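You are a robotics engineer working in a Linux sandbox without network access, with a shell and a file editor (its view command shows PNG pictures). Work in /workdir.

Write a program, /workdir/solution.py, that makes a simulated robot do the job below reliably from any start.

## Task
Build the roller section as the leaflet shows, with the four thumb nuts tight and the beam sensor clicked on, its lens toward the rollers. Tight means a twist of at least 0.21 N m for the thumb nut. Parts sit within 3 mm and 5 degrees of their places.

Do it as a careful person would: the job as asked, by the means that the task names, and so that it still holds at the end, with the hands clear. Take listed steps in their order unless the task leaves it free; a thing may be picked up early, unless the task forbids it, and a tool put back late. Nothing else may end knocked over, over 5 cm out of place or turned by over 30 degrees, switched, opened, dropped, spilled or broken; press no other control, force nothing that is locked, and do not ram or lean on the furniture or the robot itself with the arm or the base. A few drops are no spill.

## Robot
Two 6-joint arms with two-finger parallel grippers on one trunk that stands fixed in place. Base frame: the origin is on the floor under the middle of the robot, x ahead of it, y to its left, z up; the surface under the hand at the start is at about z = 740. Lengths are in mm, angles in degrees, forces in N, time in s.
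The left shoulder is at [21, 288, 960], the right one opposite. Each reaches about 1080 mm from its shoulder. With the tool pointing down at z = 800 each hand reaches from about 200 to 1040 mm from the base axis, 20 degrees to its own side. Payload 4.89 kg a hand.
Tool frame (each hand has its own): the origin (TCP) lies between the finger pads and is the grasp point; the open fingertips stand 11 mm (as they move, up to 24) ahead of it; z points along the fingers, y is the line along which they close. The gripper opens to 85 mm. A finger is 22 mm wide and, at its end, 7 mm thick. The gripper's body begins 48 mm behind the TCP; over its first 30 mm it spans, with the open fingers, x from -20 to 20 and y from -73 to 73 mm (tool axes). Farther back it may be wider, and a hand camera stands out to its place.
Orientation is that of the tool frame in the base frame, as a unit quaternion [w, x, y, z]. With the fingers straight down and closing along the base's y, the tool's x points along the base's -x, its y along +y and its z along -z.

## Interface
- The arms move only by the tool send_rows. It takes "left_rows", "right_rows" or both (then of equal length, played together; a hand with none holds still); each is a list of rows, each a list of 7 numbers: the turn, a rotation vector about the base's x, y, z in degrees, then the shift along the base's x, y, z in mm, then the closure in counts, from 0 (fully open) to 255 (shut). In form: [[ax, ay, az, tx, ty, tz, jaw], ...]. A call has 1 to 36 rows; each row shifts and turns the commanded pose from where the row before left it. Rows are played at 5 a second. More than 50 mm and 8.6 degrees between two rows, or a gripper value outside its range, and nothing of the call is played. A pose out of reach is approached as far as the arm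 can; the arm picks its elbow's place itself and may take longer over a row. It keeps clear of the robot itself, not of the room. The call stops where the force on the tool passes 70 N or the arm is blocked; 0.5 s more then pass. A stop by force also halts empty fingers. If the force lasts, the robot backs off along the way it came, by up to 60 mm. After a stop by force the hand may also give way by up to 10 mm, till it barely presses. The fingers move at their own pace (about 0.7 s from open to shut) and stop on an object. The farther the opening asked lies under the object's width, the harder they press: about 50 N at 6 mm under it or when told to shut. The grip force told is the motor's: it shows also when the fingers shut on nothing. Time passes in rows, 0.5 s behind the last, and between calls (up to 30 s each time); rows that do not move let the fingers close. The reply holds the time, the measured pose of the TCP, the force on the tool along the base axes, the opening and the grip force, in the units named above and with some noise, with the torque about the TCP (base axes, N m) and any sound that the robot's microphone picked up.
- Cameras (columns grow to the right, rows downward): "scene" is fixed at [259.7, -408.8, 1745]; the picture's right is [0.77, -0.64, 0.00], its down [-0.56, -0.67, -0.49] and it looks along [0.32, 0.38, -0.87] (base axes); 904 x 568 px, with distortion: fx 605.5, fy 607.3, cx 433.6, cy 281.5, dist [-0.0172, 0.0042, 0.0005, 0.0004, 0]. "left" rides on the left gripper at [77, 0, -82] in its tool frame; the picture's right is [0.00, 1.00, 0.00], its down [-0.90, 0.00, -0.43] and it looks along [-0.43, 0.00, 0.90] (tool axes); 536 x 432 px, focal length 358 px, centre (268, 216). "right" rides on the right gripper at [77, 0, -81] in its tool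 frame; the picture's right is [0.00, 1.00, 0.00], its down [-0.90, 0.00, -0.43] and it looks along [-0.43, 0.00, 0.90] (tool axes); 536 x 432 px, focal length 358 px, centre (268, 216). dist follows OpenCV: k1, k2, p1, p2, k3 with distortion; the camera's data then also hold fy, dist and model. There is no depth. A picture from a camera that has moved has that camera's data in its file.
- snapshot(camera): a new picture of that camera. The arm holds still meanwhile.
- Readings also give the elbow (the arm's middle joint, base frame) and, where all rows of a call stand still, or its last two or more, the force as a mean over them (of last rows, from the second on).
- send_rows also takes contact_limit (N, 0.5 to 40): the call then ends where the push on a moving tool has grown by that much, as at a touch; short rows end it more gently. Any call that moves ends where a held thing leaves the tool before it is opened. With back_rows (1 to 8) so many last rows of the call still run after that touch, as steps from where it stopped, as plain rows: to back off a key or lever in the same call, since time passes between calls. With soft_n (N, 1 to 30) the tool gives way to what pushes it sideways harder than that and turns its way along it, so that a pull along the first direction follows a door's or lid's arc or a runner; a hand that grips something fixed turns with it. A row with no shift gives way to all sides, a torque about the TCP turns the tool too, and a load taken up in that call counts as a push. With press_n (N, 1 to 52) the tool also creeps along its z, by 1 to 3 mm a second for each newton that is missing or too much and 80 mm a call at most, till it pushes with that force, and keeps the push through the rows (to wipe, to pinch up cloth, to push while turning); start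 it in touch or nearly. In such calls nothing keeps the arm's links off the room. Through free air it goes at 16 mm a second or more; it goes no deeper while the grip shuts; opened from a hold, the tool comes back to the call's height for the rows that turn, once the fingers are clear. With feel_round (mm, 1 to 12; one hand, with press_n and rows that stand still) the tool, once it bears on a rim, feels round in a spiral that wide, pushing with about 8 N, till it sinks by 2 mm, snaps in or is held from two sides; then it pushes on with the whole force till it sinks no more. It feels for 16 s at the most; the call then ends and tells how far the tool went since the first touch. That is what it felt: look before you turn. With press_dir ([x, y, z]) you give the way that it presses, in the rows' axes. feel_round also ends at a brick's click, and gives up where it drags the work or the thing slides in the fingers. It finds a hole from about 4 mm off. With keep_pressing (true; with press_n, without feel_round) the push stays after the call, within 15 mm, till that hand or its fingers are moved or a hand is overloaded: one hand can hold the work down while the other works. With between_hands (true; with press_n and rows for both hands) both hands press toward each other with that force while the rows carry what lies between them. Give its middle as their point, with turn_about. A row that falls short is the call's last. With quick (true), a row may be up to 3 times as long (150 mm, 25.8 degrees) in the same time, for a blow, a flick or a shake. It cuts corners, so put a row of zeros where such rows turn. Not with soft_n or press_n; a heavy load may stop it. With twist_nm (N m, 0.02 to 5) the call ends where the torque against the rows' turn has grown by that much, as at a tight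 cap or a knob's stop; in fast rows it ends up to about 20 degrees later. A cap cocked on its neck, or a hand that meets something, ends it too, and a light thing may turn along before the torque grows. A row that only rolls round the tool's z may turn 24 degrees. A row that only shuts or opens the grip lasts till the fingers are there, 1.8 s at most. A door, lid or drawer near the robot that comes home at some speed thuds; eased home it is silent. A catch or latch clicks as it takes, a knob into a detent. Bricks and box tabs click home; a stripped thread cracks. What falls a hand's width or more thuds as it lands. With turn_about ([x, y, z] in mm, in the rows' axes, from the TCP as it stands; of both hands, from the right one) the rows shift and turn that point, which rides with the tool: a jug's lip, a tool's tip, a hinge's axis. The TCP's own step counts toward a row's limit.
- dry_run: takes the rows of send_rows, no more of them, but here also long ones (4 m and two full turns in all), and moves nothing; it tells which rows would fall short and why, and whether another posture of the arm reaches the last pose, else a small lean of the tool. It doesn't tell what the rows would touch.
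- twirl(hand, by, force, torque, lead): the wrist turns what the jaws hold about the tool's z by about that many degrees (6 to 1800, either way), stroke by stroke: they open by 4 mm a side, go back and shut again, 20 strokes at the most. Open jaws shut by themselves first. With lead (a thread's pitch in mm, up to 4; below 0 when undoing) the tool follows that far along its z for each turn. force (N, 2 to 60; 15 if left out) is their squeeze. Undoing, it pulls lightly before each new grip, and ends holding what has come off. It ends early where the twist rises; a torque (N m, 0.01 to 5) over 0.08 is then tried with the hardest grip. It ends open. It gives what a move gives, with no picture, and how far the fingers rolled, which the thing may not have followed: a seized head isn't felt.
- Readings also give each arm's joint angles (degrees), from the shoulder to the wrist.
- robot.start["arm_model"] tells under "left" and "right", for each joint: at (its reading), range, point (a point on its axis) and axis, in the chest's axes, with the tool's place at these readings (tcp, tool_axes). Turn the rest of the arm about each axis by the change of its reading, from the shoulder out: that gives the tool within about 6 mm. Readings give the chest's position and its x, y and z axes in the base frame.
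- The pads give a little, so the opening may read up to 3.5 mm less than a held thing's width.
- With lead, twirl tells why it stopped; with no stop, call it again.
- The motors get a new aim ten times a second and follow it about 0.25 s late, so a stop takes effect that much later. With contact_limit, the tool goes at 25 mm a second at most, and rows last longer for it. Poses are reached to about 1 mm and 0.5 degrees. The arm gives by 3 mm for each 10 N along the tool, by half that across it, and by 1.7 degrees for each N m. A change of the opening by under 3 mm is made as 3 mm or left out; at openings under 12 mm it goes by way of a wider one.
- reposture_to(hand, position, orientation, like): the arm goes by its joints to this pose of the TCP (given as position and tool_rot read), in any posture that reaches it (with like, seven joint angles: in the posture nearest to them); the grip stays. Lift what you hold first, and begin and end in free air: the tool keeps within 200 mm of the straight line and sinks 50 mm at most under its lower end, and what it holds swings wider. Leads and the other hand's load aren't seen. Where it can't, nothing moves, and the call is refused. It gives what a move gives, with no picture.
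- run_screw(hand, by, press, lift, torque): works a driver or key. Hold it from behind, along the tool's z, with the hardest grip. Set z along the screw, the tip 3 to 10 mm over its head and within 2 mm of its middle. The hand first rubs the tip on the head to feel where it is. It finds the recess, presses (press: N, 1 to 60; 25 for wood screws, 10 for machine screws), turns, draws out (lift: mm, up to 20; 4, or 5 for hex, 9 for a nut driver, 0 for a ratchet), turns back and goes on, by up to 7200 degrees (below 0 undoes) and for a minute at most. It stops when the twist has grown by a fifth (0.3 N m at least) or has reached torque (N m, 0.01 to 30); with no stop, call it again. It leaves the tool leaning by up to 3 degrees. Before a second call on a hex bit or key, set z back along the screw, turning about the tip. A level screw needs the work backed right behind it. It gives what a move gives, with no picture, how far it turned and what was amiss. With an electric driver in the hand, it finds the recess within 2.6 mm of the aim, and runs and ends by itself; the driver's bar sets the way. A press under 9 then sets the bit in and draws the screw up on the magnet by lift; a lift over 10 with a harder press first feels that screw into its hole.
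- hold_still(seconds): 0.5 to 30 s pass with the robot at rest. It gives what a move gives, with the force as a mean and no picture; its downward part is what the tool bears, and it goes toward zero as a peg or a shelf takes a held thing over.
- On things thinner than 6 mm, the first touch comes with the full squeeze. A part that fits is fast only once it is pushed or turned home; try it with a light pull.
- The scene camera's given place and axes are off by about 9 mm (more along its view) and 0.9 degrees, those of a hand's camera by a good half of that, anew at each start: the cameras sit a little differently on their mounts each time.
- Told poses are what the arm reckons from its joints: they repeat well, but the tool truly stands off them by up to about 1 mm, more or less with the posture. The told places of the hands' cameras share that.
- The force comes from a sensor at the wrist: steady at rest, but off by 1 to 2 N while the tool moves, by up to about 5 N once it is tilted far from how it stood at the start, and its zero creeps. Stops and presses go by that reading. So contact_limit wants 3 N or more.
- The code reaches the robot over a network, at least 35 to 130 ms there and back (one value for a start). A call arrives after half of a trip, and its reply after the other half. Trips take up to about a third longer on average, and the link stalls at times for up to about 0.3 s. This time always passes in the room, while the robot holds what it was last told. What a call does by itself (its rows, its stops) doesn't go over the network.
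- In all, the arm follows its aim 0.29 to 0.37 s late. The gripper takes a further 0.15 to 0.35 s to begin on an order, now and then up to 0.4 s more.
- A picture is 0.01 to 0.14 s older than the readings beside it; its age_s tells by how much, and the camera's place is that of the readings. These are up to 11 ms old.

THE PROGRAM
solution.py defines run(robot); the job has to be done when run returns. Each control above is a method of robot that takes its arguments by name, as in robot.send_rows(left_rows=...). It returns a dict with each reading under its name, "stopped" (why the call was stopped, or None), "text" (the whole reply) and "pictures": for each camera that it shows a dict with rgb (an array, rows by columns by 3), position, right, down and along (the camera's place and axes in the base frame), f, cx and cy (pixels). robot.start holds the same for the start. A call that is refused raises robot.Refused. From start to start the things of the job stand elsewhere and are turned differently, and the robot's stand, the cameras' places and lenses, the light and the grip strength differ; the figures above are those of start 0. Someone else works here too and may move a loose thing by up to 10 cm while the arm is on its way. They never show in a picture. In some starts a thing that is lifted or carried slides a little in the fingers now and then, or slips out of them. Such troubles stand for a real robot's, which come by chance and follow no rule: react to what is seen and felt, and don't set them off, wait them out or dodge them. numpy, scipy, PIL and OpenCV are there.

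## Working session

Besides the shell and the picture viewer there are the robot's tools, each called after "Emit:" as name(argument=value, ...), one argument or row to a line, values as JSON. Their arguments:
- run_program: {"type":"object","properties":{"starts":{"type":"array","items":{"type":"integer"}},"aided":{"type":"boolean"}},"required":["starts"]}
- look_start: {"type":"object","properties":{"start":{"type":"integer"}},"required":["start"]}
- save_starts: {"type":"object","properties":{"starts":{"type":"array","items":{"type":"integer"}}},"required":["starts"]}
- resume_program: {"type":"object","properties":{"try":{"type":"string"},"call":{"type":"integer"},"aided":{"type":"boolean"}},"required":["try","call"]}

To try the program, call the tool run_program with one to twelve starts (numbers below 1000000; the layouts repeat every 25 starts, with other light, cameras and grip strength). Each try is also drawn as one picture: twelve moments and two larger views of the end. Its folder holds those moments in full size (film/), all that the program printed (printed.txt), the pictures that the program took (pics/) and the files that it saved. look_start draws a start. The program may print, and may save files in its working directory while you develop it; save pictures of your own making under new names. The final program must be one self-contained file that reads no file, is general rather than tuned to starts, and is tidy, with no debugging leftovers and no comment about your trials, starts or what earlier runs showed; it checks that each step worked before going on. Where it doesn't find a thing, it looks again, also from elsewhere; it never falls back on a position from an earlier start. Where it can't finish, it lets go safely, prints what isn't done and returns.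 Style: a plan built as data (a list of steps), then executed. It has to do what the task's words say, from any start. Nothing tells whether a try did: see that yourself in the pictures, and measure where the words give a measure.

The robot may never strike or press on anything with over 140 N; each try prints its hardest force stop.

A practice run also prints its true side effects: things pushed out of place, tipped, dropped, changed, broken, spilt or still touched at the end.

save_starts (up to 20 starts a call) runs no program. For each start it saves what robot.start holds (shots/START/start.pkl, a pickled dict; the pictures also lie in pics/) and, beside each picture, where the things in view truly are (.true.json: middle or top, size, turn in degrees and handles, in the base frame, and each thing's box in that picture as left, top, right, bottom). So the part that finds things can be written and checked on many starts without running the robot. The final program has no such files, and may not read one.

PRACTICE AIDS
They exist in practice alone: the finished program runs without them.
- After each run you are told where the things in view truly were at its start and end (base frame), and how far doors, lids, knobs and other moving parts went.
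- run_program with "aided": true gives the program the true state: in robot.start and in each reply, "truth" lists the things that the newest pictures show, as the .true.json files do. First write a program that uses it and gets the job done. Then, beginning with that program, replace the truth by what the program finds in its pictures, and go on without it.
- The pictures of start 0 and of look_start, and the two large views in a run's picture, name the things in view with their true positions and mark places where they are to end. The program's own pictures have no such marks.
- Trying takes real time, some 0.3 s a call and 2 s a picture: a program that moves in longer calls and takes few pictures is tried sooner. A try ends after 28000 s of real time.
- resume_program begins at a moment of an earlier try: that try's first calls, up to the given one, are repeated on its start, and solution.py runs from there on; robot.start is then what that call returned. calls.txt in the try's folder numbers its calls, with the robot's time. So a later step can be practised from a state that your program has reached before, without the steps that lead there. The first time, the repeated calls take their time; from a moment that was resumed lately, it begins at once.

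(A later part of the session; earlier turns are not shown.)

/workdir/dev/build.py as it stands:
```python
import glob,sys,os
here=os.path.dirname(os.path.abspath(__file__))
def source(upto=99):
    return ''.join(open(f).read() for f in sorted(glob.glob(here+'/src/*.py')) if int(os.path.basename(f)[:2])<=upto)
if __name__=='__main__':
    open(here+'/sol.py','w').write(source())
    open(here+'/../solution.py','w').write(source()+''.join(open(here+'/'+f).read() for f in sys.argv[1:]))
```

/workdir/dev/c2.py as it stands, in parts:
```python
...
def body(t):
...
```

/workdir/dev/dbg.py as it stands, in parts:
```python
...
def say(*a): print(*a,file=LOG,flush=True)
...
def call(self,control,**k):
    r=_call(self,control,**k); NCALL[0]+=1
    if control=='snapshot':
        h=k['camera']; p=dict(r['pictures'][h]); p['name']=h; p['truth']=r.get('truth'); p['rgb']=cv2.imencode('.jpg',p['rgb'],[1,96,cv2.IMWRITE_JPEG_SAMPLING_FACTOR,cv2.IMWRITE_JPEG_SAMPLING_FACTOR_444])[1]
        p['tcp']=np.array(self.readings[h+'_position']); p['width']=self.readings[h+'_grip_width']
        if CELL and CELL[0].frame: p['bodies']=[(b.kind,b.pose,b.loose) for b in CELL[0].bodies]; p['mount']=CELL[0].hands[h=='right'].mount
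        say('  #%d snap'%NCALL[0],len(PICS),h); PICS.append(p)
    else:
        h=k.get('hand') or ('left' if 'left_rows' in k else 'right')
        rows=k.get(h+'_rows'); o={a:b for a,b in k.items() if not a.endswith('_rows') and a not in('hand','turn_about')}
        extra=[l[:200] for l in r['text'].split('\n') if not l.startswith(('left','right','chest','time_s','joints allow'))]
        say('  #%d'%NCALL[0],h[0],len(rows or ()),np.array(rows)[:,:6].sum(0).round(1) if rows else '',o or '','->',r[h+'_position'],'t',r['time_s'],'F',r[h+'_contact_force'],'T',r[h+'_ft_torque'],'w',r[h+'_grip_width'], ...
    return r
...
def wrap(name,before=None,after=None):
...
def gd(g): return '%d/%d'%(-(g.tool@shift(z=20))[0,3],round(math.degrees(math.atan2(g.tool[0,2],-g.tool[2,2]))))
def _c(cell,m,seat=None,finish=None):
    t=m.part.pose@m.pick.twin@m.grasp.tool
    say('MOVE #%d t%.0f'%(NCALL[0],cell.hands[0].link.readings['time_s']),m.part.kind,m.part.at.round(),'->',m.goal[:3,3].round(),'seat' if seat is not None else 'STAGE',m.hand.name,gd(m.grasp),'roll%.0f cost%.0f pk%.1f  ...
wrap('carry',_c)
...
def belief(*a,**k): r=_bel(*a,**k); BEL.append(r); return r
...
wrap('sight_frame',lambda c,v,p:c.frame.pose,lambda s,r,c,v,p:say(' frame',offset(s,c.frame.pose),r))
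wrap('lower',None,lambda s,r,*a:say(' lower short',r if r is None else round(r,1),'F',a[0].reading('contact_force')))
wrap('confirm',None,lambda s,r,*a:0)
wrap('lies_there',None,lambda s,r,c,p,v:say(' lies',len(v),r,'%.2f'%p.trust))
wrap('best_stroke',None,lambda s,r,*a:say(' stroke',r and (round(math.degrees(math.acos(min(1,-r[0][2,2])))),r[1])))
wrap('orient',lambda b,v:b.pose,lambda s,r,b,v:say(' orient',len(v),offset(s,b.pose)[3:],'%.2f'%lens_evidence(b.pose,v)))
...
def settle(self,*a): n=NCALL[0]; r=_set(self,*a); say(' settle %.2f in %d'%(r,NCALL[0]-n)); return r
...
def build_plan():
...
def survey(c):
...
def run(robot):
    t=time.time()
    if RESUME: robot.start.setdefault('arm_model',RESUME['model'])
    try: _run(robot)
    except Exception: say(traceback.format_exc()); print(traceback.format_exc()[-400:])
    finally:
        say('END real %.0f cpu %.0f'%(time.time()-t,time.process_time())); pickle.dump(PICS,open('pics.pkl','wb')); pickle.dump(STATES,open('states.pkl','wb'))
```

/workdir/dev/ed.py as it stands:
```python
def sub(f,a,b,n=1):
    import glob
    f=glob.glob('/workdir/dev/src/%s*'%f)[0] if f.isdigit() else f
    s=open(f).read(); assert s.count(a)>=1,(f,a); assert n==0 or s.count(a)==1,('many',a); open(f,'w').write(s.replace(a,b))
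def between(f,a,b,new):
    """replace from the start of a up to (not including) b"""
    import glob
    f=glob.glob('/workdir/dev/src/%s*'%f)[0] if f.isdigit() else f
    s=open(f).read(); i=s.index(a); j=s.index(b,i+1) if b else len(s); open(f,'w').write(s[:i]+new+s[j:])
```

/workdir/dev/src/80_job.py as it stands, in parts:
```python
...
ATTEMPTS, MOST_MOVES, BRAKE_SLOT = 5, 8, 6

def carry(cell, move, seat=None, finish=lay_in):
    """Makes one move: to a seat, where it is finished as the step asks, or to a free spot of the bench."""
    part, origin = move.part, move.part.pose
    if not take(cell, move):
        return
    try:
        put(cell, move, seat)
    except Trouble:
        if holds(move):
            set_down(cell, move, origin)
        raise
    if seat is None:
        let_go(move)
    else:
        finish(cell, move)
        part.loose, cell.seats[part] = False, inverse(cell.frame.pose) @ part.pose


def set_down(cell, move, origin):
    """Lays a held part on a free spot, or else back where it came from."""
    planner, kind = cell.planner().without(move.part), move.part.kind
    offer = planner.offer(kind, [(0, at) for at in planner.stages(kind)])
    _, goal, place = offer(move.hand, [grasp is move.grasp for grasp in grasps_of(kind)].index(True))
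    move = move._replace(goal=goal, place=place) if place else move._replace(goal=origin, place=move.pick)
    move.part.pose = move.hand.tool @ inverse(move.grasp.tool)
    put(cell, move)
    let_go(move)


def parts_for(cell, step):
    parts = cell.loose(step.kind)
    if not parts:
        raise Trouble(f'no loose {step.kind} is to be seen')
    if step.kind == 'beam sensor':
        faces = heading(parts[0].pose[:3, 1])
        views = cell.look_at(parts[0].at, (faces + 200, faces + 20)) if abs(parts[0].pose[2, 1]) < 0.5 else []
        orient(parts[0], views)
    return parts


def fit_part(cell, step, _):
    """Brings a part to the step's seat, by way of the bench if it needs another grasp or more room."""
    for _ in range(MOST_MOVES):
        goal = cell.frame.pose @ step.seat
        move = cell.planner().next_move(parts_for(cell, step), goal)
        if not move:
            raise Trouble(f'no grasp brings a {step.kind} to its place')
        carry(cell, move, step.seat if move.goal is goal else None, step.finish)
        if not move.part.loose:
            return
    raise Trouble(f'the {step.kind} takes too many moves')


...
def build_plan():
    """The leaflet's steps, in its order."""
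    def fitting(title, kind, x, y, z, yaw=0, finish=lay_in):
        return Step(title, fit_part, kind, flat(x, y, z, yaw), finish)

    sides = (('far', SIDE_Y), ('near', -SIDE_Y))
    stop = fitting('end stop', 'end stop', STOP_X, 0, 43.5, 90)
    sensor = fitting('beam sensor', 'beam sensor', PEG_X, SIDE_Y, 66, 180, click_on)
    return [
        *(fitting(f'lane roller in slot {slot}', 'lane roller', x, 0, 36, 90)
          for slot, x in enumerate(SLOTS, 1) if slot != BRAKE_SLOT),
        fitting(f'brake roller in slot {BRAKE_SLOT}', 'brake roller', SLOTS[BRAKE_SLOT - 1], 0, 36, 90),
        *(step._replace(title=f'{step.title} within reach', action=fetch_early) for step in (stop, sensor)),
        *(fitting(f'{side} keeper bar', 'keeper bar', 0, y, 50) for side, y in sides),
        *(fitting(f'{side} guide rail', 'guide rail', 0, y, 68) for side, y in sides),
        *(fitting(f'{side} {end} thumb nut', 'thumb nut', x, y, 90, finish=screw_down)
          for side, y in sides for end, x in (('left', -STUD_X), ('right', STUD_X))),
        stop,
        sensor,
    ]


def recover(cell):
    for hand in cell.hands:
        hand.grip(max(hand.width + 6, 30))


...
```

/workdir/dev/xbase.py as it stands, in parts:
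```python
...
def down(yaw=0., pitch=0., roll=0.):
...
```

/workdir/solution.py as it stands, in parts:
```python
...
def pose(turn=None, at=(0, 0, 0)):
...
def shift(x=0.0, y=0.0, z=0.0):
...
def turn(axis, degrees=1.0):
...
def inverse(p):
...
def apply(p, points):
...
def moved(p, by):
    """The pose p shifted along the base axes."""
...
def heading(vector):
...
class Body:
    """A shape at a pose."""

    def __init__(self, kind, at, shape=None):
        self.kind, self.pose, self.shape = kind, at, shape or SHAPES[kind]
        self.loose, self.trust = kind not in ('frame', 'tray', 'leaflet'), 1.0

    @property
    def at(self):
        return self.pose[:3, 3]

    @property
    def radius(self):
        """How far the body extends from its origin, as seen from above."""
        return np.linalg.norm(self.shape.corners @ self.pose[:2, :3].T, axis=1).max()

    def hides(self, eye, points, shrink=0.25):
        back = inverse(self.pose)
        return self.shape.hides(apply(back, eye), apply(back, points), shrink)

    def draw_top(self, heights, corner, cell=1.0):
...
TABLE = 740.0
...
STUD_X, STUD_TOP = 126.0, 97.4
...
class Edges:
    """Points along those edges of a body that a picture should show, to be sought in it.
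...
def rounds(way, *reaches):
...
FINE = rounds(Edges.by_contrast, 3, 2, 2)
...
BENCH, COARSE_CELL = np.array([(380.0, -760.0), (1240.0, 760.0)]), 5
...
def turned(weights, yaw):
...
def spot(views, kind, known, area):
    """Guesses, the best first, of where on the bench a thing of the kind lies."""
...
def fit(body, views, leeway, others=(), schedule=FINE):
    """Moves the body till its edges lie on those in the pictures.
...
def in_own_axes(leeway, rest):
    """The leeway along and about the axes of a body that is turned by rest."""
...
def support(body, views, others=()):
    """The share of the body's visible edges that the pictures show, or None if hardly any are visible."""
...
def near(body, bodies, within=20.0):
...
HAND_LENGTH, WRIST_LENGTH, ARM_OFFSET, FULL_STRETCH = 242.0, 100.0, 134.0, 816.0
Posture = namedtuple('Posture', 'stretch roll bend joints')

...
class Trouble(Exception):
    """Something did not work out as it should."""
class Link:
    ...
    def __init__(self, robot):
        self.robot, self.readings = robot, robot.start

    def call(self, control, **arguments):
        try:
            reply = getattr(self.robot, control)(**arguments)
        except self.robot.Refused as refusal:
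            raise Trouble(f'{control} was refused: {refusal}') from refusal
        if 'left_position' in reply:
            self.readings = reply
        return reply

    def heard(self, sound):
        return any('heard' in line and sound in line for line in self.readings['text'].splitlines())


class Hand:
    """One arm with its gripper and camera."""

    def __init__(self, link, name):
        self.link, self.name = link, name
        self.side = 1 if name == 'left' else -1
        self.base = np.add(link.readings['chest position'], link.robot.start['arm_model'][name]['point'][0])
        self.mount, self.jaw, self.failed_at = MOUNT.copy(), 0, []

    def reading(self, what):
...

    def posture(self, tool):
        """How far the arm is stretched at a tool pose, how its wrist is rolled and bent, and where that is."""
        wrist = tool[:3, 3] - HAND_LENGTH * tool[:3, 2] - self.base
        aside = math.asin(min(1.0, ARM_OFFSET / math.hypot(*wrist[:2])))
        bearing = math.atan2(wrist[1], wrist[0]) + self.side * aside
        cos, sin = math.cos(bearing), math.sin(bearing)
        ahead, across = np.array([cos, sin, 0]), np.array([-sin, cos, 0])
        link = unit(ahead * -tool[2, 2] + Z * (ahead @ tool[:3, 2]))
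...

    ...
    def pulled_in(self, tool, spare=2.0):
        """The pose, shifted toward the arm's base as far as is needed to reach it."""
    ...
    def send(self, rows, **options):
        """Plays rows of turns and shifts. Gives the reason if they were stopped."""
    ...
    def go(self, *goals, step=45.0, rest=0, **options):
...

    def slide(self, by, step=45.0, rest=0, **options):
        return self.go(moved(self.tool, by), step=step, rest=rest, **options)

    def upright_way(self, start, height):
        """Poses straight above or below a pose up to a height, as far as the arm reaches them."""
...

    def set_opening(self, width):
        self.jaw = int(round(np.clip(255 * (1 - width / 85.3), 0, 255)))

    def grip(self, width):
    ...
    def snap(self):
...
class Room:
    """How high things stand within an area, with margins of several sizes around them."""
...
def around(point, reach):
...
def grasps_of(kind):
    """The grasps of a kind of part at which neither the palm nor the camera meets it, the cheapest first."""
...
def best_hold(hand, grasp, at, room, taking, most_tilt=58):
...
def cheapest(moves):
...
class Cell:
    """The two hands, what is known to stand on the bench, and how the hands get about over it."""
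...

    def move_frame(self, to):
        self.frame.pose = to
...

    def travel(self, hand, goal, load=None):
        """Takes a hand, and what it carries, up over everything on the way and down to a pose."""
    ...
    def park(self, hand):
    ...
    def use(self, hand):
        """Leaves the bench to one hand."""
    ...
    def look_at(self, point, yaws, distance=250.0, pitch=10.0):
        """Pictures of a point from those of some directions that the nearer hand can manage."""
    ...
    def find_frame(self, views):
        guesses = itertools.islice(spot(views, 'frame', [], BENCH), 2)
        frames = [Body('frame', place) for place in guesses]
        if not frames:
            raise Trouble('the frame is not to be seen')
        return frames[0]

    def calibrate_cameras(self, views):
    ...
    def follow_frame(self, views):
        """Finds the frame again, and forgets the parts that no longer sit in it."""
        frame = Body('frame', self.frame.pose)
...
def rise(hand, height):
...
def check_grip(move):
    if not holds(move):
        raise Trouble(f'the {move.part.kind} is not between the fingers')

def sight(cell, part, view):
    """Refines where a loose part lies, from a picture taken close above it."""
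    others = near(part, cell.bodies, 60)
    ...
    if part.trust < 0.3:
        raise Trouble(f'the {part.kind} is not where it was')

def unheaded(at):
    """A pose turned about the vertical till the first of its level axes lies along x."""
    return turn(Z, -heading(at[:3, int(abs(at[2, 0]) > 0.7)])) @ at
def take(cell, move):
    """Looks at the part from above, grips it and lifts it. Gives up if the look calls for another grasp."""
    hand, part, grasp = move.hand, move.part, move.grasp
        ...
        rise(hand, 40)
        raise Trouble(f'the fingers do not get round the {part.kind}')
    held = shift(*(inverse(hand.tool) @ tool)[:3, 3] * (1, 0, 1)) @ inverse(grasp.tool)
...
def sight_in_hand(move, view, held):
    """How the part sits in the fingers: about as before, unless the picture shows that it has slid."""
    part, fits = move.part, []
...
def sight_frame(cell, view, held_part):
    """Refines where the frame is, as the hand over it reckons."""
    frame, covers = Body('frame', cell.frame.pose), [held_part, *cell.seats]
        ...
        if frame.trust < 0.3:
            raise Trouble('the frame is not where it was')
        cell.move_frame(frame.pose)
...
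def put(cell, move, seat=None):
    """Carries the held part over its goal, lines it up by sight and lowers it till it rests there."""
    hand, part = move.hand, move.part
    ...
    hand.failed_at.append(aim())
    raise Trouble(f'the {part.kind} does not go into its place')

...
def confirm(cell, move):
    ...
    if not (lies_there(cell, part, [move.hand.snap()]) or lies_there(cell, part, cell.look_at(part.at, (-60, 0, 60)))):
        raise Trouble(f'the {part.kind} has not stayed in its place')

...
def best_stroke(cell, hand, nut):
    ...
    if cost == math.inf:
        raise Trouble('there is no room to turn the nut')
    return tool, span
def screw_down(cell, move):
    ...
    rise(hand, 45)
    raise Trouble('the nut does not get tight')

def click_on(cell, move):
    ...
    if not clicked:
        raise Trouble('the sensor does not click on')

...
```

```bash
cd /workdir/dev; python3 - <<'EOF'
from ed import *
sub('40','''        self.robot, self.readings = robot, robot.start
''','''        self.robot, self.readings, self.sounds = robot, robot.start, ''
''')
between('40',"        if 'left_position' in reply:","class Hand",'''        self.readings = reply
        self.sounds += ''.join(line for line in reply['text'].splitlines() if line.startswith('heard'))
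        return reply


''')
sub('40','''    def posture(self, tool):''','''    @property
    def load(self):
        """The upward force on the tool, and the torque that would pivot a part between the pads."""
        return np.array([self.reading('contact_force')[2], self.reading('ft_torque') @ self.tool[:3, 1]])

    def posture(self, tool):''')
sub('40','''    def set_opening(self, width):''','''    def rise(self, height):
        self.go(*self.upright_way(self.tool, self.tool[2, 3] + height), rest=1)

    def lower(self, level, touch, beyond=0.0, rest=1):
        """Goes down to a level, and a little beyond, unless something is touched. Gives how far it fell short."""
        self.go(moved(self.tool, (level - beyond - self.tool[2, 3]) * Z), step=4, rest=rest, contact_limit=touch)
        return self.tool[2, 3] - level

    def press(self, force, **options):
        """Pushes down with a force, then takes the push off again."""
        free = self.load[0]
        self.send([np.zeros(6)] * 8, press_n=force, press_dir=[0, 0, -1], **options)
        self.go(moved(self.tool, max(0.0, self.load[0] - free) / ARM_STIFFNESS * Z))

    def set_opening(self, width):''')
sub('40','''    def slide(self, by, step=45.0, rest=0, **options):
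        return self.go(moved(self.tool, by), step=step, rest=rest, **options)

''','')
sub('40','''Posture = namedtuple''','''ARM_STIFFNESS = 2.0
Posture = namedtuple''')
sub('60','''        guesses = itertools.islice(spot(views, 'frame', [], BENCH), 2)
        frames = [Body('frame', place) for place in guesses]
        if not frames:
            raise Trouble('the frame is not to be seen')
        return frames[0]
''','''        for place in spot(views, 'frame', [], BENCH):
            return Body('frame', place)
        raise Trouble('the frame is not to be seen')
''')
sub('60','"""Finds the frame again, and forgets the parts that no longer sit in it."""','"""Finds the frame again, wherever it stands now."""')
EOF
cat > src/70_work.py <<'EOF'


# ------------------------------------------------------------------------------------ handling parts

# How a part goes into its seat: from how high, how far aside it has to be for the camera to see the seat,
# how true its ends have to be, the height at which they enter, the force that ends the way down, and how
# far above its seat it then rests.
Entry = namedtuple('Entry', 'hover peek tolerance mouth touch rest')
ENTRIES = {
    'lane roller': Entry(30, 0, 0.8, 13, 8, 0),
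    'brake roller': Entry(30, 0, 0.8, 13, 8, 0),
    'keeper bar': Entry(58, 28, 0.45, 48, 12, 0),
    'guide rail': Entry(50, 28, 0.45, 40, 12, 0),
    'thumb nut': Entry(36, 0, 0.4, None, 4, 5.5),
    'end stop': Entry(42, 0, 0.8, 29, 10, 0),
    'beam sensor': Entry(24, 0, 0.45, None, 5, 1.2),
}
ON_BENCH = Entry(30, 0, 3.0, None, 5, 0)
SEARCH_STEPS = ((0, 0, 0), (0, 0, 0), (0.7, 0, 0), (-0.7, 0, 0), (0, 0.7, 0), (0, -0.7, 0))
FRAME_PLAY = np.array([1, 1, 0.3, 0.05, 0.05, 0.2])
HELD_FAST, SLID = np.array([1, 0.3, 0.15, 0.1, 0.1, 0.2]), np.array([5, 0.3, 4, 0.5, 4, 0.5])
SNAG = (4.0, 0.22)


def holds(move):
    return move.hand.jaw == 255 and abs(move.hand.width - move.grasp.width) < 3


def check_grip(move):
    if not holds(move):
        raise Trouble(f'the {move.part.kind} is not between the fingers')


def unheaded(at):
    """A pose turned about the vertical till the first of its level axes lies along x."""
    return turn(Z, -heading(at[:3, int(abs(at[2, 0]) > 0.7)])) @ at


def sight(cell, part, view):
    """Refines where a loose part lies, from a picture taken close above it."""
    others = near(part, cell.bodies, 60)
    leeway = (3, 3, 3, 0.01, 1.5, 3) if part.kind.endswith('roller') else (3, 3, 0.3, 0.1, 0.1, 10)
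    fit(part, [view], in_own_axes(leeway, unheaded(part.pose)), others, rounds(Edges.by_contrast, 6, 4) + FINE)
    part.trust = belief(part, [view], others)
    if part.trust < 0.3:
        raise Trouble(f'the {part.kind} is not where it was')


def take(cell, move):
    """Looks at the part from above, grips it and lifts it. Gives up if the look calls for another grasp."""
    hand, part, grasp, pick = move.hand, move.part, move.grasp, move.pick
    cell.use(hand)
    hand.set_opening(pick.opening)
    cell.travel(hand, hand.pulled_in(moved(part.pose @ pick.twin @ grasp.tool, 65 * Z)))
    before = part.pose
    sight(cell, part, hand.snap())
    if strayed(part, before) > 2.5:
        room = Room([body for body in cell.bodies if body is not part], around(part.at, 400))
        if best_hold(hand, grasp._replace(taken=[(pick.twin, 0)]), part.pose, room, True).cost > pick.cost + 6:
            return False
    tool = part.pose @ pick.twin @ grasp.tool
    hand.go(moved(tool, 26 * Z), rest=1)
    hand.settle(moved(tool, 26 * Z), [(0, 0, 20)], 0.6 if pick.cost > 4 else 1.5)
    if hand.lower(tool[2, 3], 6) < 2.5:
        hand.grip(0)
    if not holds(move):
        hand.failed_at.append(tool)
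        hand.grip(pick.opening)
        raise Trouble(f'the fingers do not get round the {part.kind}')
    held = shift(*(inverse(hand.tool) @ tool)[:3, 3] * (1, 0, 1)) @ inverse(grasp.tool)
    hand.rise(25)
    check_grip(move)
    part.pose = hand.tool @ held
    return True


def sight_in_hand(move, view, held):
    """How the part sits in the fingers: about as before, unless the picture shows that it has slid."""
    part, fits = move.part, []
    for leeway, reaches, doubt in ((SLID if part.shape.long else HELD_FAST, (5, 4), 0), (SLID, (14, 10, 7, 5), 0.2)):
        seen = Body(part.kind, view.tool @ held)
        own = leeway if part.shape.long else in_own_axes(leeway, inverse(move.grasp.tool))
        fit(seen, [view], own, (), rounds(Edges.by_contrast, *reaches) + FINE)
        fits.append(((support(seen, [view]) or 0) + belief(seen, [view]) - doubt, seen.pose))
    part.trust, part.pose = max(fits, key=lambda entry: entry[0])
    return inverse(view.tool) @ part.pose


def sight_frame(cell, view, held_part):
    """Refines where the frame is, as the hand over it reckons."""
    frame, covers = Body('frame', cell.frame.pose), [held_part, *cell.seats]
    fit(frame, [view], FRAME_PLAY, covers, rounds(Edges.by_contrast, 4) + FINE)
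    frame.trust = support(frame, [view], covers)
    if frame.trust is not None:
        if frame.trust < 0.3:
            raise Trouble('the frame is not where it was')
        cell.move_frame(frame.pose)
    return frame.trust


def enter(hand, entry, level):
    """Lowers a held part till it rests at a level. Tells whether it got there.

    An end of a long part that snags only pivots it in the fingers, so the torque is checked at the mouth.
    """
    if entry.mouth:
        free = hand.load
        if hand.lower(level + entry.mouth - 4, entry.touch, rest=3) > 2.5 or (abs(hand.load - free) > SNAG).any():
            return False
    if hand.lower(level, entry.touch, beyond=3) > 2.5 and entry.rest:
        hand.press(6, feel_round=3)
    return hand.tool[2, 3] - level < 2.5


def put(cell, move, seat=None):
    """Carries the held part over its goal, lines it up by sight and lowers it till it rests there."""
    hand, part = move.hand, move.part
    entry, held = ON_BENCH if seat is None else ENTRIES[part.kind], inverse(hand.tool) @ part.pose
    ends = np.outer((-0.8, 0.8), part.shape.high * X) + part.shape.low * Z
    peek = math.copysign(entry.peek, move.goal[:3, 1] @ (hand.base - move.goal[:3, 3])) * move.goal[:3, 1]

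    def aim():
        return (move.goal if seat is None else cell.frame.pose @ seat) @ move.place.twin @ inverse(held)

    cell.travel(hand, moved(aim(), entry.hover * Z + peek), part)
    for aside in SEARCH_STEPS:
        check_grip(move)
        view = hand.snap()
        held = sight_in_hand(move, view, held)
        if seat is not None:
            sight_frame(cell, view, part)
        above = moved(aim(), entry.hover * Z + aside)
        if entry.peek:
            hand.go(above, rest=2)
        hand.settle(above, apply(held, ends), entry.tolerance)
        entered = enter(hand, entry, aim()[2, 3] + entry.rest)
        check_grip(move)
        if entered:
            part.pose = moved(aim() @ held, entry.rest * Z)
            return
        hand.go(above, moved(above, peek), rest=2)
        part.pose = hand.tool @ held
    hand.failed_at.append(aim())
    raise Trouble(f'the {part.kind} does not go into its place')


def let_go(move):
    move.hand.grip(move.place.opening)
    move.hand.rise(45)


def strayed(body, before):
    """How far the body's corners are at most from where they were at another pose."""
    return np.linalg.norm(apply(body.pose, body.shape.corners) - apply(before, body.shape.corners), axis=1).max()


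def lies_there(cell, part, views):
    seen, others = Body(part.kind, part.pose), near(part, cell.bodies)
    fit(seen, views, (2, 2, 1, 0.01, 0.5, 0.5), others)
    part.trust = support(seen, views, others) or 0.0
    return part.trust > 0.4 and strayed(seen, part.pose) < 3


def lay_in(cell, move):
    """Lets go and checks in a picture, and if need be in more from elsewhere, that the part stays."""
    let_go(move)
    part = move.part
    if not (lies_there(cell, part, [move.hand.snap()]) or lies_there(cell, part, cell.look_at(part.at, (-60, 0, 60)))):
        raise Trouble(f'the {part.kind} has not stayed in its place')


def click_on(cell, move):
    """Presses the sensor onto its peg, harder and harder till it snaps in."""
    link = move.hand.link
    for force in (20, 32, 44, 52, 52):
        if 'snap' not in link.sounds:
            move.hand.press(force)
    if 'snap' not in link.sounds:
        move.hand.rise(30)
        raise Trouble('the sensor does not click on')
    move.part.pose = moved(move.part.pose, -ENTRIES[move.part.kind].rest * Z)
    lay_in(cell, move)


# ------------------------------------------------------------------------------------ tightening

SNUG, TIGHT = 0.2, 0.45
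THREAD_PITCH, MOST_TURNS, NUT_OPENING = 1.0, 10, 38
Stroke = namedtuple('Stroke', 'cost hand grasp start span')


def best_stroke(cell, nut):
    """The hand, the grasp and the range of angles at which a nut on its stud is best turned."""
    room = Room([body for body in cell.bodies if body is not nut], around(nut.at, 400))
    phases, strokes = [nut.pose @ turn(Z, -22.5 * i) for i in range(16)], []
    for hand, grasp in itertools.product(cell.hands, grasps_of(nut.kind)):
        costs = np.array([best_hold(hand, grasp._replace(put=[(shift(), 0)]), at, room, False).cost for at in phases])
        rolls = np.array([hand.posture(at @ grasp.tool).roll for at in phases])
        cost = grasp.cost + np.linalg.norm(hand.tool[:3, 3] - nut.at) / 300
        for first, count in itertools.product(range(0, 16, 2), range(2, 14, 2)):
            passed = np.arange(first, first + count + 1) % 16
            if np.abs(np.diff(rolls[passed])).max() < 90:
                strokes.append(Stroke(cost + costs[passed].max() + 10 / count, hand, grasp, phases[first], 22.5 * count))
    if cheapest(strokes).cost == math.inf:
        raise Trouble('there is no room to turn the nut')
    return cheapest(strokes)


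def turn_once(stroke, axis):
    """One stroke about the vertical through a point. Gives how far it went and whether the nut is tight.

    Once the nut is snug the stroke goes on in small steps, between which the twist is read at rest.
    """
    hand = stroke.hand
    step = 22.5 if -hand.tool[2, 2] > 0.995 else 7.5

    def twist():
        return hand.reading('ft_torque')[2] + np.cross(hand.tool[:3, 3] - axis, hand.reading('contact_force'))[2] / 1000

    def spin(degrees, sink=0.0, **options):
        count = max(1, math.ceil(abs(degrees) / step))
        return hand.send([np.array([0, 0, degrees, 0, 0, -sink]) / count] * count, quick=True,
                         turn_about=[*map(float, axis - hand.tool[:3, 3])], **options)

    def angle():
        return (heading((stroke.start @ stroke.grasp.tool)[:3, 1]) - heading(hand.tool[:3, 1]) + 40) % 360 - 40

    idle, tight = twist(), False
    hand.grip(0)
    if abs(hand.width - stroke.grasp.width) > 3:
        raise Trouble('the nut is not between the fingers')
    spin(-stroke.span, 1.5, twist_nm=SNUG)
    for _ in range(int((stroke.span - angle()) / 5)):
        spin(-5)
        if twist() - idle > TIGHT:
            tight = True
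            break
    hand.grip(NUT_OPENING)
    done = angle()
    if not tight:
        spin(done)
    return done, tight


def tighten(cell, step, _):
    """Runs the nut down its stud stroke by stroke till it is tight, and checks that it is right down."""
    nut = min(cell.seats, key=lambda body: np.linalg.norm(cell.seats[body][:3, 3] - step.seat[:3, 3]))
    stroke, turns = best_stroke(cell, nut), 0.0
    hand, tool = stroke.hand, stroke.start @ stroke.grasp.tool
    height = cell.seats[nut][2, 3] - step.seat[2, 3]
    cell.use(hand)
    hand.set_opening(NUT_OPENING)
    cell.travel(hand, moved(tool, 24 * Z))
    if hand.lower(tool[2, 3] + 3, 6) > 2.5:
        raise Trouble('something is in the way at the nut')
    while turns < MOST_TURNS:
        start = moved(tool, -min(height, THREAD_PITCH * turns) * Z)
        hand.go(moved(start, 3 * Z), start, step=8, rest=1)
        done, tight = turn_once(stroke, nut.at)
        turns += done / 360
        if tight:
            nut.pose = moved(stroke.start @ turn(Z, -done), -height * Z)
            cell.seat(nut)
            hand.rise(45)
            if not lies_there(cell, nut, [hand.snap()]):
                raise Trouble('the nut jams before it is right down')
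            return
    raise Trouble('the nut does not get tight')
EOF
python3 - <<'EOF'
from ed import *
sub('60','''    def move_frame(self, to):''','''    def seat(self, part):
        """Notes that the part now belongs to the frame."""
        part.loose, self.seats[part] = False, inverse(self.frame.pose) @ part.pose

    def move_frame(self, to):''')
between('80','def carry','def set_down','''def carry(cell, move, step=None):
    """Makes one move: to the seat of a step, or else to a free spot of the bench."""
    origin = move.part.pose
    if not take(cell, move):
        return
    move.hand.link.sounds = ''
    try:
        put(cell, move, step and step.seat)
        if step:
            step.finish(cell, move)
            cell.seat(move.part)
        else:
            let_go(move)
    except Trouble:
        if holds(move):
            set_down(cell, move, origin)
        raise


''')
sub('80','carry(cell, move, step.seat if move.goal is goal else None, step.finish)','carry(cell, move, step if move.goal is goal else None)')
sub('80','''        *(fitting(f'{side} {end} thumb nut', 'thumb nut', x, y, 90, finish=screw_down)
          for side, y in sides for end, x in (('left', -STUD_X), ('right', STUD_X))),
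''','''        *(step for nut in nuts for step in (nut, nut._replace(title=f'{nut.title} tight', action=tighten))),
''')
sub('80','''    stop = fitting(''','''    nuts = [fitting(f'{side} {end} thumb nut', 'thumb nut', x, y, 90)
            for side, y in sides for end, x in (('left', -STUD_X), ('right', STUD_X))]
    stop = fitting(''')
between('80','def recover',None,'''def get_clear(hand):
    """Lowers onto the bench what the hand may still hold, lets go and rises."""
    if hand.jaw == 255 and hand.width > 3:
        hand.lower(TABLE + 20, 5)
    if hand.tool[2, 3] < TABLE + 200:
        hand.grip(hand.width + 8)
        hand.rise(45)


def carry_out(cell, step, coming):
    """Tries a step, and after any trouble looks the bench over and tries again. Tells whether it is done."""
    for attempt in range(ATTEMPTS):
        try:
            if attempt:
                for hand in cell.hands:
                    get_clear(hand)
            if attempt or cell.top is None:
                cell.survey()
            step.action(cell, step, coming)
            return True
        except Trouble as trouble:
            print(f'{step.title}: {trouble}')
    return False


def run(robot):
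    cell, plan = Cell(robot), build_plan()
    while plan and carry_out(cell, plan[0], plan[1:]):
        plan.pop(0)
    print('Not done: ' + ', '.join(step.title for step in plan) if plan else 'The roller section is built.')
    for hand in cell.hands:
        try:
            get_clear(hand)
            cell.park(hand)
        except Trouble as trouble:
            print(f'The {hand.name} hand is not parked: {trouble}')
''')
sub('dbg.py','def _c(cell,m,seat=None,finish=None):','def _c(cell,m,seat=None):')
sub('dbg.py',"'seat' if seat is not None else 'STAGE'","'seat' if seat else 'STAGE'")
between('dbg.py',"wrap('lower'","wrap('lies_there'",'''_lw=Hand.lower
def lower(h,*a,**k): f=h.load; r=_lw(h,*a,**k); say(' lower %.1f'%r,h.load-f); return r
Hand.lower=lower
wrap('enter',None,lambda s,r,*a:r or say(' MISS'))
wrap('turn_once',lambda s,a:NCALL[0],lambda n,r,s,a:r and (r[1] or NCALL[0]-n>4) and say(' turn',np.array(r),NCALL[0]-n))
''')
sub('dbg.py',"say(' stroke',r and (round(math.degrees(math.acos(min(1,-r[0][2,2])))),r[1])))","r and say(' stroke #%d'%NCALL[0],r.hand.name,gd(r.grasp),r.span,'%.1f'%r.cost))")
sub('dbg.py',"say('END real %.0f cpu %.0f'%(time.time()-t,time.process_time()))","say('END real %.0f cpu %.0f'%(time.time()-t,time.process_time()),time.ctime(t))")
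EOF
sed -i 's/^    def fitting(title, kind, x, y, z, yaw=0, finish=lay_in):/    def fitting(title, kind, x, y, z, yaw=0, finish=lay_in):/' src/80_job.py; python3 build.py dbg.py; python3 -c "
exec(open('../solution.py').read().replace(\"open('log.txt','w')\",\"open('/dev/null','w')\")); print(len(build_plan()))"; grep -m2 -o 'heard.*' ../runs/021_start0/log.txt
```

```text
24
heard: snap
```

Emit:
run_program(
  starts=[1,2,3,4],
  aided=true,
)

```text
start 1: the program ran to its end; ended at 6 s after 3 calls; force stops 0; side effects: none; picture: runs/023_start1/film.png
truly, at the start (base frame, mm): roller frame middle [712.0, -35.0, 787.0], turned -87.0 degrees; lane roller middle [709.0, 311.0, 764.0], turned -93.0 degrees; lane roller middle [765.0, 307.0, 764.0], turned -93.0 degrees; lane roller middle [895.0, 340.0, 752.0], turned 101.0 degrees; lane roller middle [653.0, 314.0, 764.0], turned -93.0 degrees; lane roller middle [697.0, -345.0, 764.0], turned -90.0 degrees; brake roller middle [753.0, -345.0, 764.0], turned -90.0 degrees; lane roller middle [910.0, -332.0, 752.0], turned -55.0 degrees; lane roller middle [632.0, -501.0, 752.0], turned -27.0 degrees; keeper bar middle [572.0, 184.0, 744.0], turned -89.0 degrees; guide rail middle [527.0, 135.0, 754.0], turned -92.0 degrees; keeper bar middle [570.0, -159.0, 744.0], turned -92.0 degrees; guide rail middle [486.0, -136.0, 754.0], turned -91.0 degrees; end stop middle [929.0, -58.0, 768.0], turned -178.0 degrees; thumb nut middle [563.0, 414.0, 748.0], turned 84.0 degrees; thumb nut middle [496.0, 350.0, 748.0], turned -125.0 degrees
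truly, at the end (base frame, mm): roller frame middle [712.0, -35.0, 787.0], turned -87.0 degrees; lane roller middle [709.0, 311.0, 764.0], turned -93.0 degrees; lane roller middle [765.0, 307.0, 764.0], turned -93.0 degrees; lane roller middle [895.0, 340.0, 752.0], turned 101.0 degrees; lane roller middle [653.0, 314.0, 764.0], turned -93.0 degrees; lane roller middle [697.0, -345.0, 764.0], turned -90.0 degrees; brake roller middle [753.0, -345.0, 764.0], turned -90.0 degrees; lane roller middle [910.0, -332.0, 752.0], turned -55.0 degrees; lane roller middle [632.0, -501.0, 752.0], turned -27.0 degrees; keeper bar middle [572.0, 184.0, 744.0], turned -89.0 degrees; guide rail middle [527.0, 135.0, 754.0], turned -92.0 degrees; keeper bar middle [570.0, -159.0, 744.0], turned -92.0 degrees; guide rail middle [486.0, -136.0, 754.0], turned -91.0 degrees; thumb nut middle [563.0, 414.0, 748.0], turned 84.0 degrees; thumb nut middle [496.0, 350.0, 748.0], turned -125.0 degrees; thumb nut middle [569.0, -394.0, 748.0], turned 4.0 degrees
~~~^^
  File "solution.py", line 947, in snap
    picture = self.link.call('snapshot', camera=self.name)['pictures'][self.name]
              ~~~~~~~~~~~~~~^^^^^^^^^^^^^^^^^^^^^^^^^^^^^^
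  File "solution.py", line 1787, in call
    p['tcp']=np.array(self.readings[h+'_position']); p['width']=self.readings[h+'_grip_width']
                      ~~~~~~~~~~~~~^^^^^^^^^^^^^^^
KeyError: 'left_position'

start 2: the program ran to its end; ended at 5 s after 3 calls; force stops 0; side effects: none; picture: runs/023_start2/film.png
truly, at the start (base frame, mm): roller frame middle [765.0, 85.0, 787.0], turned -90.0 degrees; lane roller middle [917.0, 432.0, 752.0], turned 100.0 degrees; lane roller middle [711.0, 531.0, 752.0], turned 170.0 degrees; lane roller middle [855.0, 395.0, 764.0], turned -88.0 degrees; lane roller middle [639.0, 104.0, 759.0], turned -87.0 degrees; lane roller middle [811.0, -224.0, 764.0], turned -94.0 degrees; brake roller middle [867.0, -228.0, 764.0], turned -94.0 degrees; lane roller middle [1011.0, -230.0, 752.0], turned -116.0 degrees; lane roller middle [755.0, -220.0, 764.0], turned -94.0 degrees; keeper bar middle [628.0, 282.0, 744.0], turned -89.0 degrees; guide rail middle [560.0, 270.0, 754.0], turned 100.0 degrees; keeper bar middle [623.0, -175.0, 744.0], turned -91.0 degrees; guide rail middle [535.0, -67.0, 754.0], turned 81.0 degrees; end stop middle [976.0, 77.0, 768.0], turned 175.0 degrees; thumb nut middle [557.0, 558.0, 748.0], turned 17.0 degrees; thumb nut middle [574.0, 471.0, 748.0], turned -63.0 degrees
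truly, at the end (base frame, mm): roller frame middle [765.0, 85.0, 787.0], turned -90.0 degrees; lane roller middle [917.0, 432.0, 752.0], turned 100.0 degrees; lane roller middle [711.0, 531.0, 752.0], turned 170.0 degrees; lane roller middle [855.0, 395.0, 764.0], turned -88.0 degrees; lane roller middle [639.0, 104.0, 759.0], turned -87.0 degrees; lane roller middle [811.0, -224.0, 764.0], turned -94.0 degrees; brake roller middle [867.0, -228.0, 764.0], turned -94.0 degrees; lane roller middle [1011.0, -230.0, 752.0], turned -116.0 degrees; lane roller middle [755.0, -220.0, 764.0], turned -94.0 degrees; keeper bar middle [628.0, 282.0, 744.0], turned -89.0 degrees; guide rail middle [560.0, 270.0, 754.0], turned 100.0 degrees; keeper bar middle [623.0, -175.0, 744.0], turned -91.0 degrees; guide rail middle [535.0, -67.0, 754.0], turned 81.0 degrees; end stop middle [976.0, 77.0, 768.0], turned 175.0 degrees; thumb nut middle [557.0, 558.0, 748.0], turned 17.0 degrees; thumb nut middle [574.0, 471.0, 748.0], turned -63.0 degrees
~~~^^
  File "solution.py", line 947, in snap
    picture = self.link.call('snapshot', camera=self.name)['pictures'][self.name]
              ~~~~~~~~~~~~~~^^^^^^^^^^^^^^^^^^^^^^^^^^^^^^
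  File "solution.py", line 1787, in call
    p['tcp']=np.array(self.readings[h+'_position']); p['width']=self.readings[h+'_grip_width']
                      ~~~~~~~~~~~~~^^^^^^^^^^^^^^^
KeyError: 'left_position'

start 3: the program ran to its end; ended at 6 s after 3 calls; force stops 0; side effects: none; picture: runs/023_start3/film.png
truly, at the start (base frame, mm): roller frame middle [763.0, 58.0, 787.0], turned -88.0 degrees; lane roller middle [740.0, 368.0, 764.0], turned -83.0 degrees; lane roller middle [795.0, 375.0, 764.0], turned -83.0 degrees; lane roller middle [960.0, 385.0, 752.0], turned 67.0 degrees; lane roller middle [755.0, 539.0, 752.0], turned -20.0 degrees; lane roller middle [753.0, -321.0, 757.0], turned -11.0 degrees; brake roller middle [977.0, -145.0, 752.0], turned 80.0 degrees; lane roller middle [895.0, -278.0, 764.0], turned -88.0 degrees; lane roller middle [547.0, -141.0, 752.0], turned -90.0 degrees; keeper bar middle [616.0, 298.0, 744.0], turned -93.0 degrees; guide rail middle [570.0, 255.0, 754.0], turned -90.0 degrees; keeper bar middle [631.0, -105.0, 744.0], turned -90.0 degrees; guide rail middle [527.0, -15.0, 754.0], turned -91.0 degrees; end stop middle [931.0, 117.0, 768.0], turned -173.0 degrees; thumb nut middle [525.0, 403.0, 748.0], turned 117.0 degrees; thumb nut middle [604.0, 563.0, 748.0], turned -165.0 degrees
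truly, at the end (base frame, mm): roller frame middle [763.0, 58.0, 787.0], turned -88.0 degrees; lane roller middle [740.0, 368.0, 764.0], turned -83.0 degrees; lane roller middle [795.0, 375.0, 764.0], turned -83.0 degrees; lane roller middle [960.0, 385.0, 752.0], turned 67.0 degrees; lane roller middle [755.0, 539.0, 752.0], turned -20.0 degrees; lane roller middle [753.0, -321.0, 757.0], turned -11.0 degrees; brake roller middle [977.0, -145.0, 752.0], turned 80.0 degrees; lane roller middle [895.0, -278.0, 764.0], turned -88.0 degrees; lane roller middle [547.0, -141.0, 752.0], turned -90.0 degrees; keeper bar middle [616.0, 298.0, 744.0], turned -93.0 degrees; guide rail middle [570.0, 255.0, 754.0], turned -90.0 degrees; keeper bar middle [631.0, -105.0, 744.0], turned -90.0 degrees; guide rail middle [527.0, -15.0, 754.0], turned -91.0 degrees; end stop middle [931.0, 117.0, 768.0], turned -173.0 degrees; thumb nut middle [525.0, 403.0, 748.0], turned 117.0 degrees; thumb nut middle [604.0, 563.0, 748.0], turned -165.0 degrees
~~~^^
  File "solution.py", line 947, in snap
    picture = self.link.call('snapshot', camera=self.name)['pictures'][self.name]
              ~~~~~~~~~~~~~~^^^^^^^^^^^^^^^^^^^^^^^^^^^^^^
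  File "solution.py", line 1787, in call
    p['tcp']=np.array(self.readings[h+'_position']); p['width']=self.readings[h+'_grip_width']
                      ~~~~~~~~~~~~~^^^^^^^^^^^^^^^
KeyError: 'left_position'

start 4: the program ran to its end; ended at 6 s after 3 calls; force stops 0; side effects: none; picture: runs/023_start4/film.png
truly, at the start (base frame, mm): roller frame middle [749.0, -91.0, 787.0], turned -97.0 degrees; lane roller middle [690.0, 227.0, 764.0], turned -88.0 degrees; lane roller middle [594.0, 367.0, 752.0], turned -178.0 degrees; lane roller middle [898.0, 243.0, 752.0], turned -55.0 degrees; lane roller middle [634.0, 226.0, 764.0], turned -88.0 degrees; lane roller middle [693.0, -420.0, 764.0], turned -89.0 degrees; brake roller middle [749.0, -419.0, 764.0], turned -89.0 degrees; lane roller middle [875.0, -414.0, 755.0], turned 168.0 degrees; lane roller middle [548.0, -282.0, 760.0], turned 94.0 degrees; keeper bar middle [561.0, 80.0, 744.0], turned -88.0 degrees; guide rail middle [483.0, 117.0, 754.0], turned -89.0 degrees; keeper bar middle [556.0, -297.0, 744.0], turned -84.0 degrees; guide rail middle [478.0, -260.0, 754.0], turned 97.0 degrees; end stop middle [934.0, -261.0, 768.0], turned 165.0 degrees; thumb nut middle [633.0, 418.0, 748.0], turned 89.0 degrees; thumb nut middle [535.0, 284.0, 748.0], turned -82.0 degrees
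truly, at the end (base frame, mm): roller frame middle [749.0, -91.0, 787.0], turned -97.0 degrees; lane roller middle [690.0, 227.0, 764.0], turned -88.0 degrees; lane roller middle [594.0, 367.0, 752.0], turned -178.0 degrees; lane roller middle [898.0, 243.0, 752.0], turned -55.0 degrees; lane roller middle [634.0, 226.0, 764.0], turned -88.0 degrees; lane roller middle [693.0, -420.0, 764.0], turned -89.0 degrees; brake roller middle [749.0, -419.0, 764.0], turned -89.0 degrees; lane roller middle [875.0, -414.0, 755.0], turned 168.0 degrees; lane roller middle [548.0, -282.0, 760.0], turned 94.0 degrees; keeper bar middle [561.0, 80.0, 744.0], turned -88.0 degrees; guide rail middle [483.0, 117.0, 754.0], turned -89.0 degrees; keeper bar middle [556.0, -297.0, 744.0], turned -84.0 degrees; guide rail middle [478.0, -260.0, 754.0], turned 97.0 degrees; end stop middle [934.0, -261.0, 768.0], turned 165.0 degrees; thumb nut middle [633.0, 418.0, 748.0], turned 89.0 degrees; thumb nut middle [535.0, 284.0, 748.0], turned -82.0 degrees
~~~^^
  File "solution.py", line 947, in snap
    picture = self.link.call('snapshot', camera=self.name)['pictures'][self.name]
              ~~~~~~~~~~~~~~^^^^^^^^^^^^^^^^^^^^^^^^^^^^^^
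  File "solution.py", line 1787, in call
    p['tcp']=np.array(self.readings[h+'_position']); p['width']=self.readings[h+'_grip_width']
                      ~~~~~~~~~~~~~^^^^^^^^^^^^^^^
KeyError: 'left_position'
```

```bash
cd /workdir/dev; for s in 1 2 3 4; do echo "== $s"; ./lg 023_start$s | grep -E '^!|MISS|END|FOUND|STAGE|Error'; done
```

```text
== 1
KeyError: 'left_position'
END real 6 cpu 1 Thu Dec 31 00:04:26 2026
== 2
KeyError: 'left_position'
END real 5 cpu 0 Thu Dec 31 00:04:24 2026
== 3
KeyError: 'left_position'
END real 6 cpu 1 Thu Dec 31 00:04:20 2026
== 4
KeyError: 'left_position'
END real 6 cpu 1 Thu Dec 31 00:04:24 2026
```

```bash
cd /workdir/dev; python3 - <<'EOF'
from ed import *
sub('40','''        self.readings = reply
''','''        if control != 'snapshot':
            self.readings = reply
''')
EOF
cat > lint.py <<'EOF'
import ast,builtins,sys,re,collections
src=open('/workdir/dev/sol.py').read(); t=ast.parse(src)
import symtable
top=symtable.symtable(src,'s','exec'); G={s.get_name() for s in top.get_symbols() if s.is_assigned() or s.is_imported() or s.is_namespace()}|set(dir(builtins))
def walk(tb):
    for s in tb.get_symbols():
        if s.is_global() and s.is_referenced() and s.get_name() not in G: print('undefined',s.get_name(),'in',tb.get_name())
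        if tb.get_type()=='function' and s.is_local() and not s.is_referenced() and not s.get_name().startswith(('_','.')) and s.get_name() not in ('self','light','red','gold') and not any(s.get_name() in c.get_identifiers() for c in tb.get_children()): print('unused',s.get_name(),'in',tb.get_name())
    for c in tb.get_children(): walk(c)
walk(top)
words=collections.Counter(re.findall(r'\w+',src))
for n in sorted(G-set(dir(builtins))|{f.name for f in ast.walk(t) if isinstance(f,ast.FunctionDef)}):
    if words[n]<2 and n!='run': print('unused top',n)
defs={f.name for f in ast.walk(t) if isinstance(f,ast.FunctionDef)}|{n.attr for n in ast.walk(t) if isinstance(n,ast.Attribute) and isinstance(n.ctx,ast.Store)}|set(' '.join(re.findall(r"namedtuple\('\w+', '([\w ]+)'",src)).split())|{'_replace'}
for n in ast.walk(t):
    if isinstance(n,ast.Attribute) and n.attr not in defs:
        b=n.value.id if isinstance(n.value,ast.Name) else n.value.attr if isinstance(n.value,ast.Attribute) else ''
        if b in ('self','hand','cell','move','part','link','stroke','entry','view','body','step','grasp','planner'): print('attr?',b,n.attr,n.lineno)
print('long lines',sum(len(l)>120 for l in src.split('\n')),'of',src.count('\n'))
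EOF
python3 build.py dbg.py; python3 lint.py
```

```text
unused q in __init__
unused facing in mark
unused level in holes
unused corners in nut_shape
unused layer in chart
unused points in best_views
unused body in near
unused within in near
unused level in twins
unused flats in nut_grasps
unused width in sensor_grasps
unused cost in sensor_grasps
unused axes in sensor_grasps
unused skews in sensor_grasps
unused body in without
unused kind in loose
unused places in sweep
unused distance in look_at
unused pitch in look_at
unused target in calibrate_cameras
unused room in best_stroke
attr? part sum 500
long lines 13 of 1776
```

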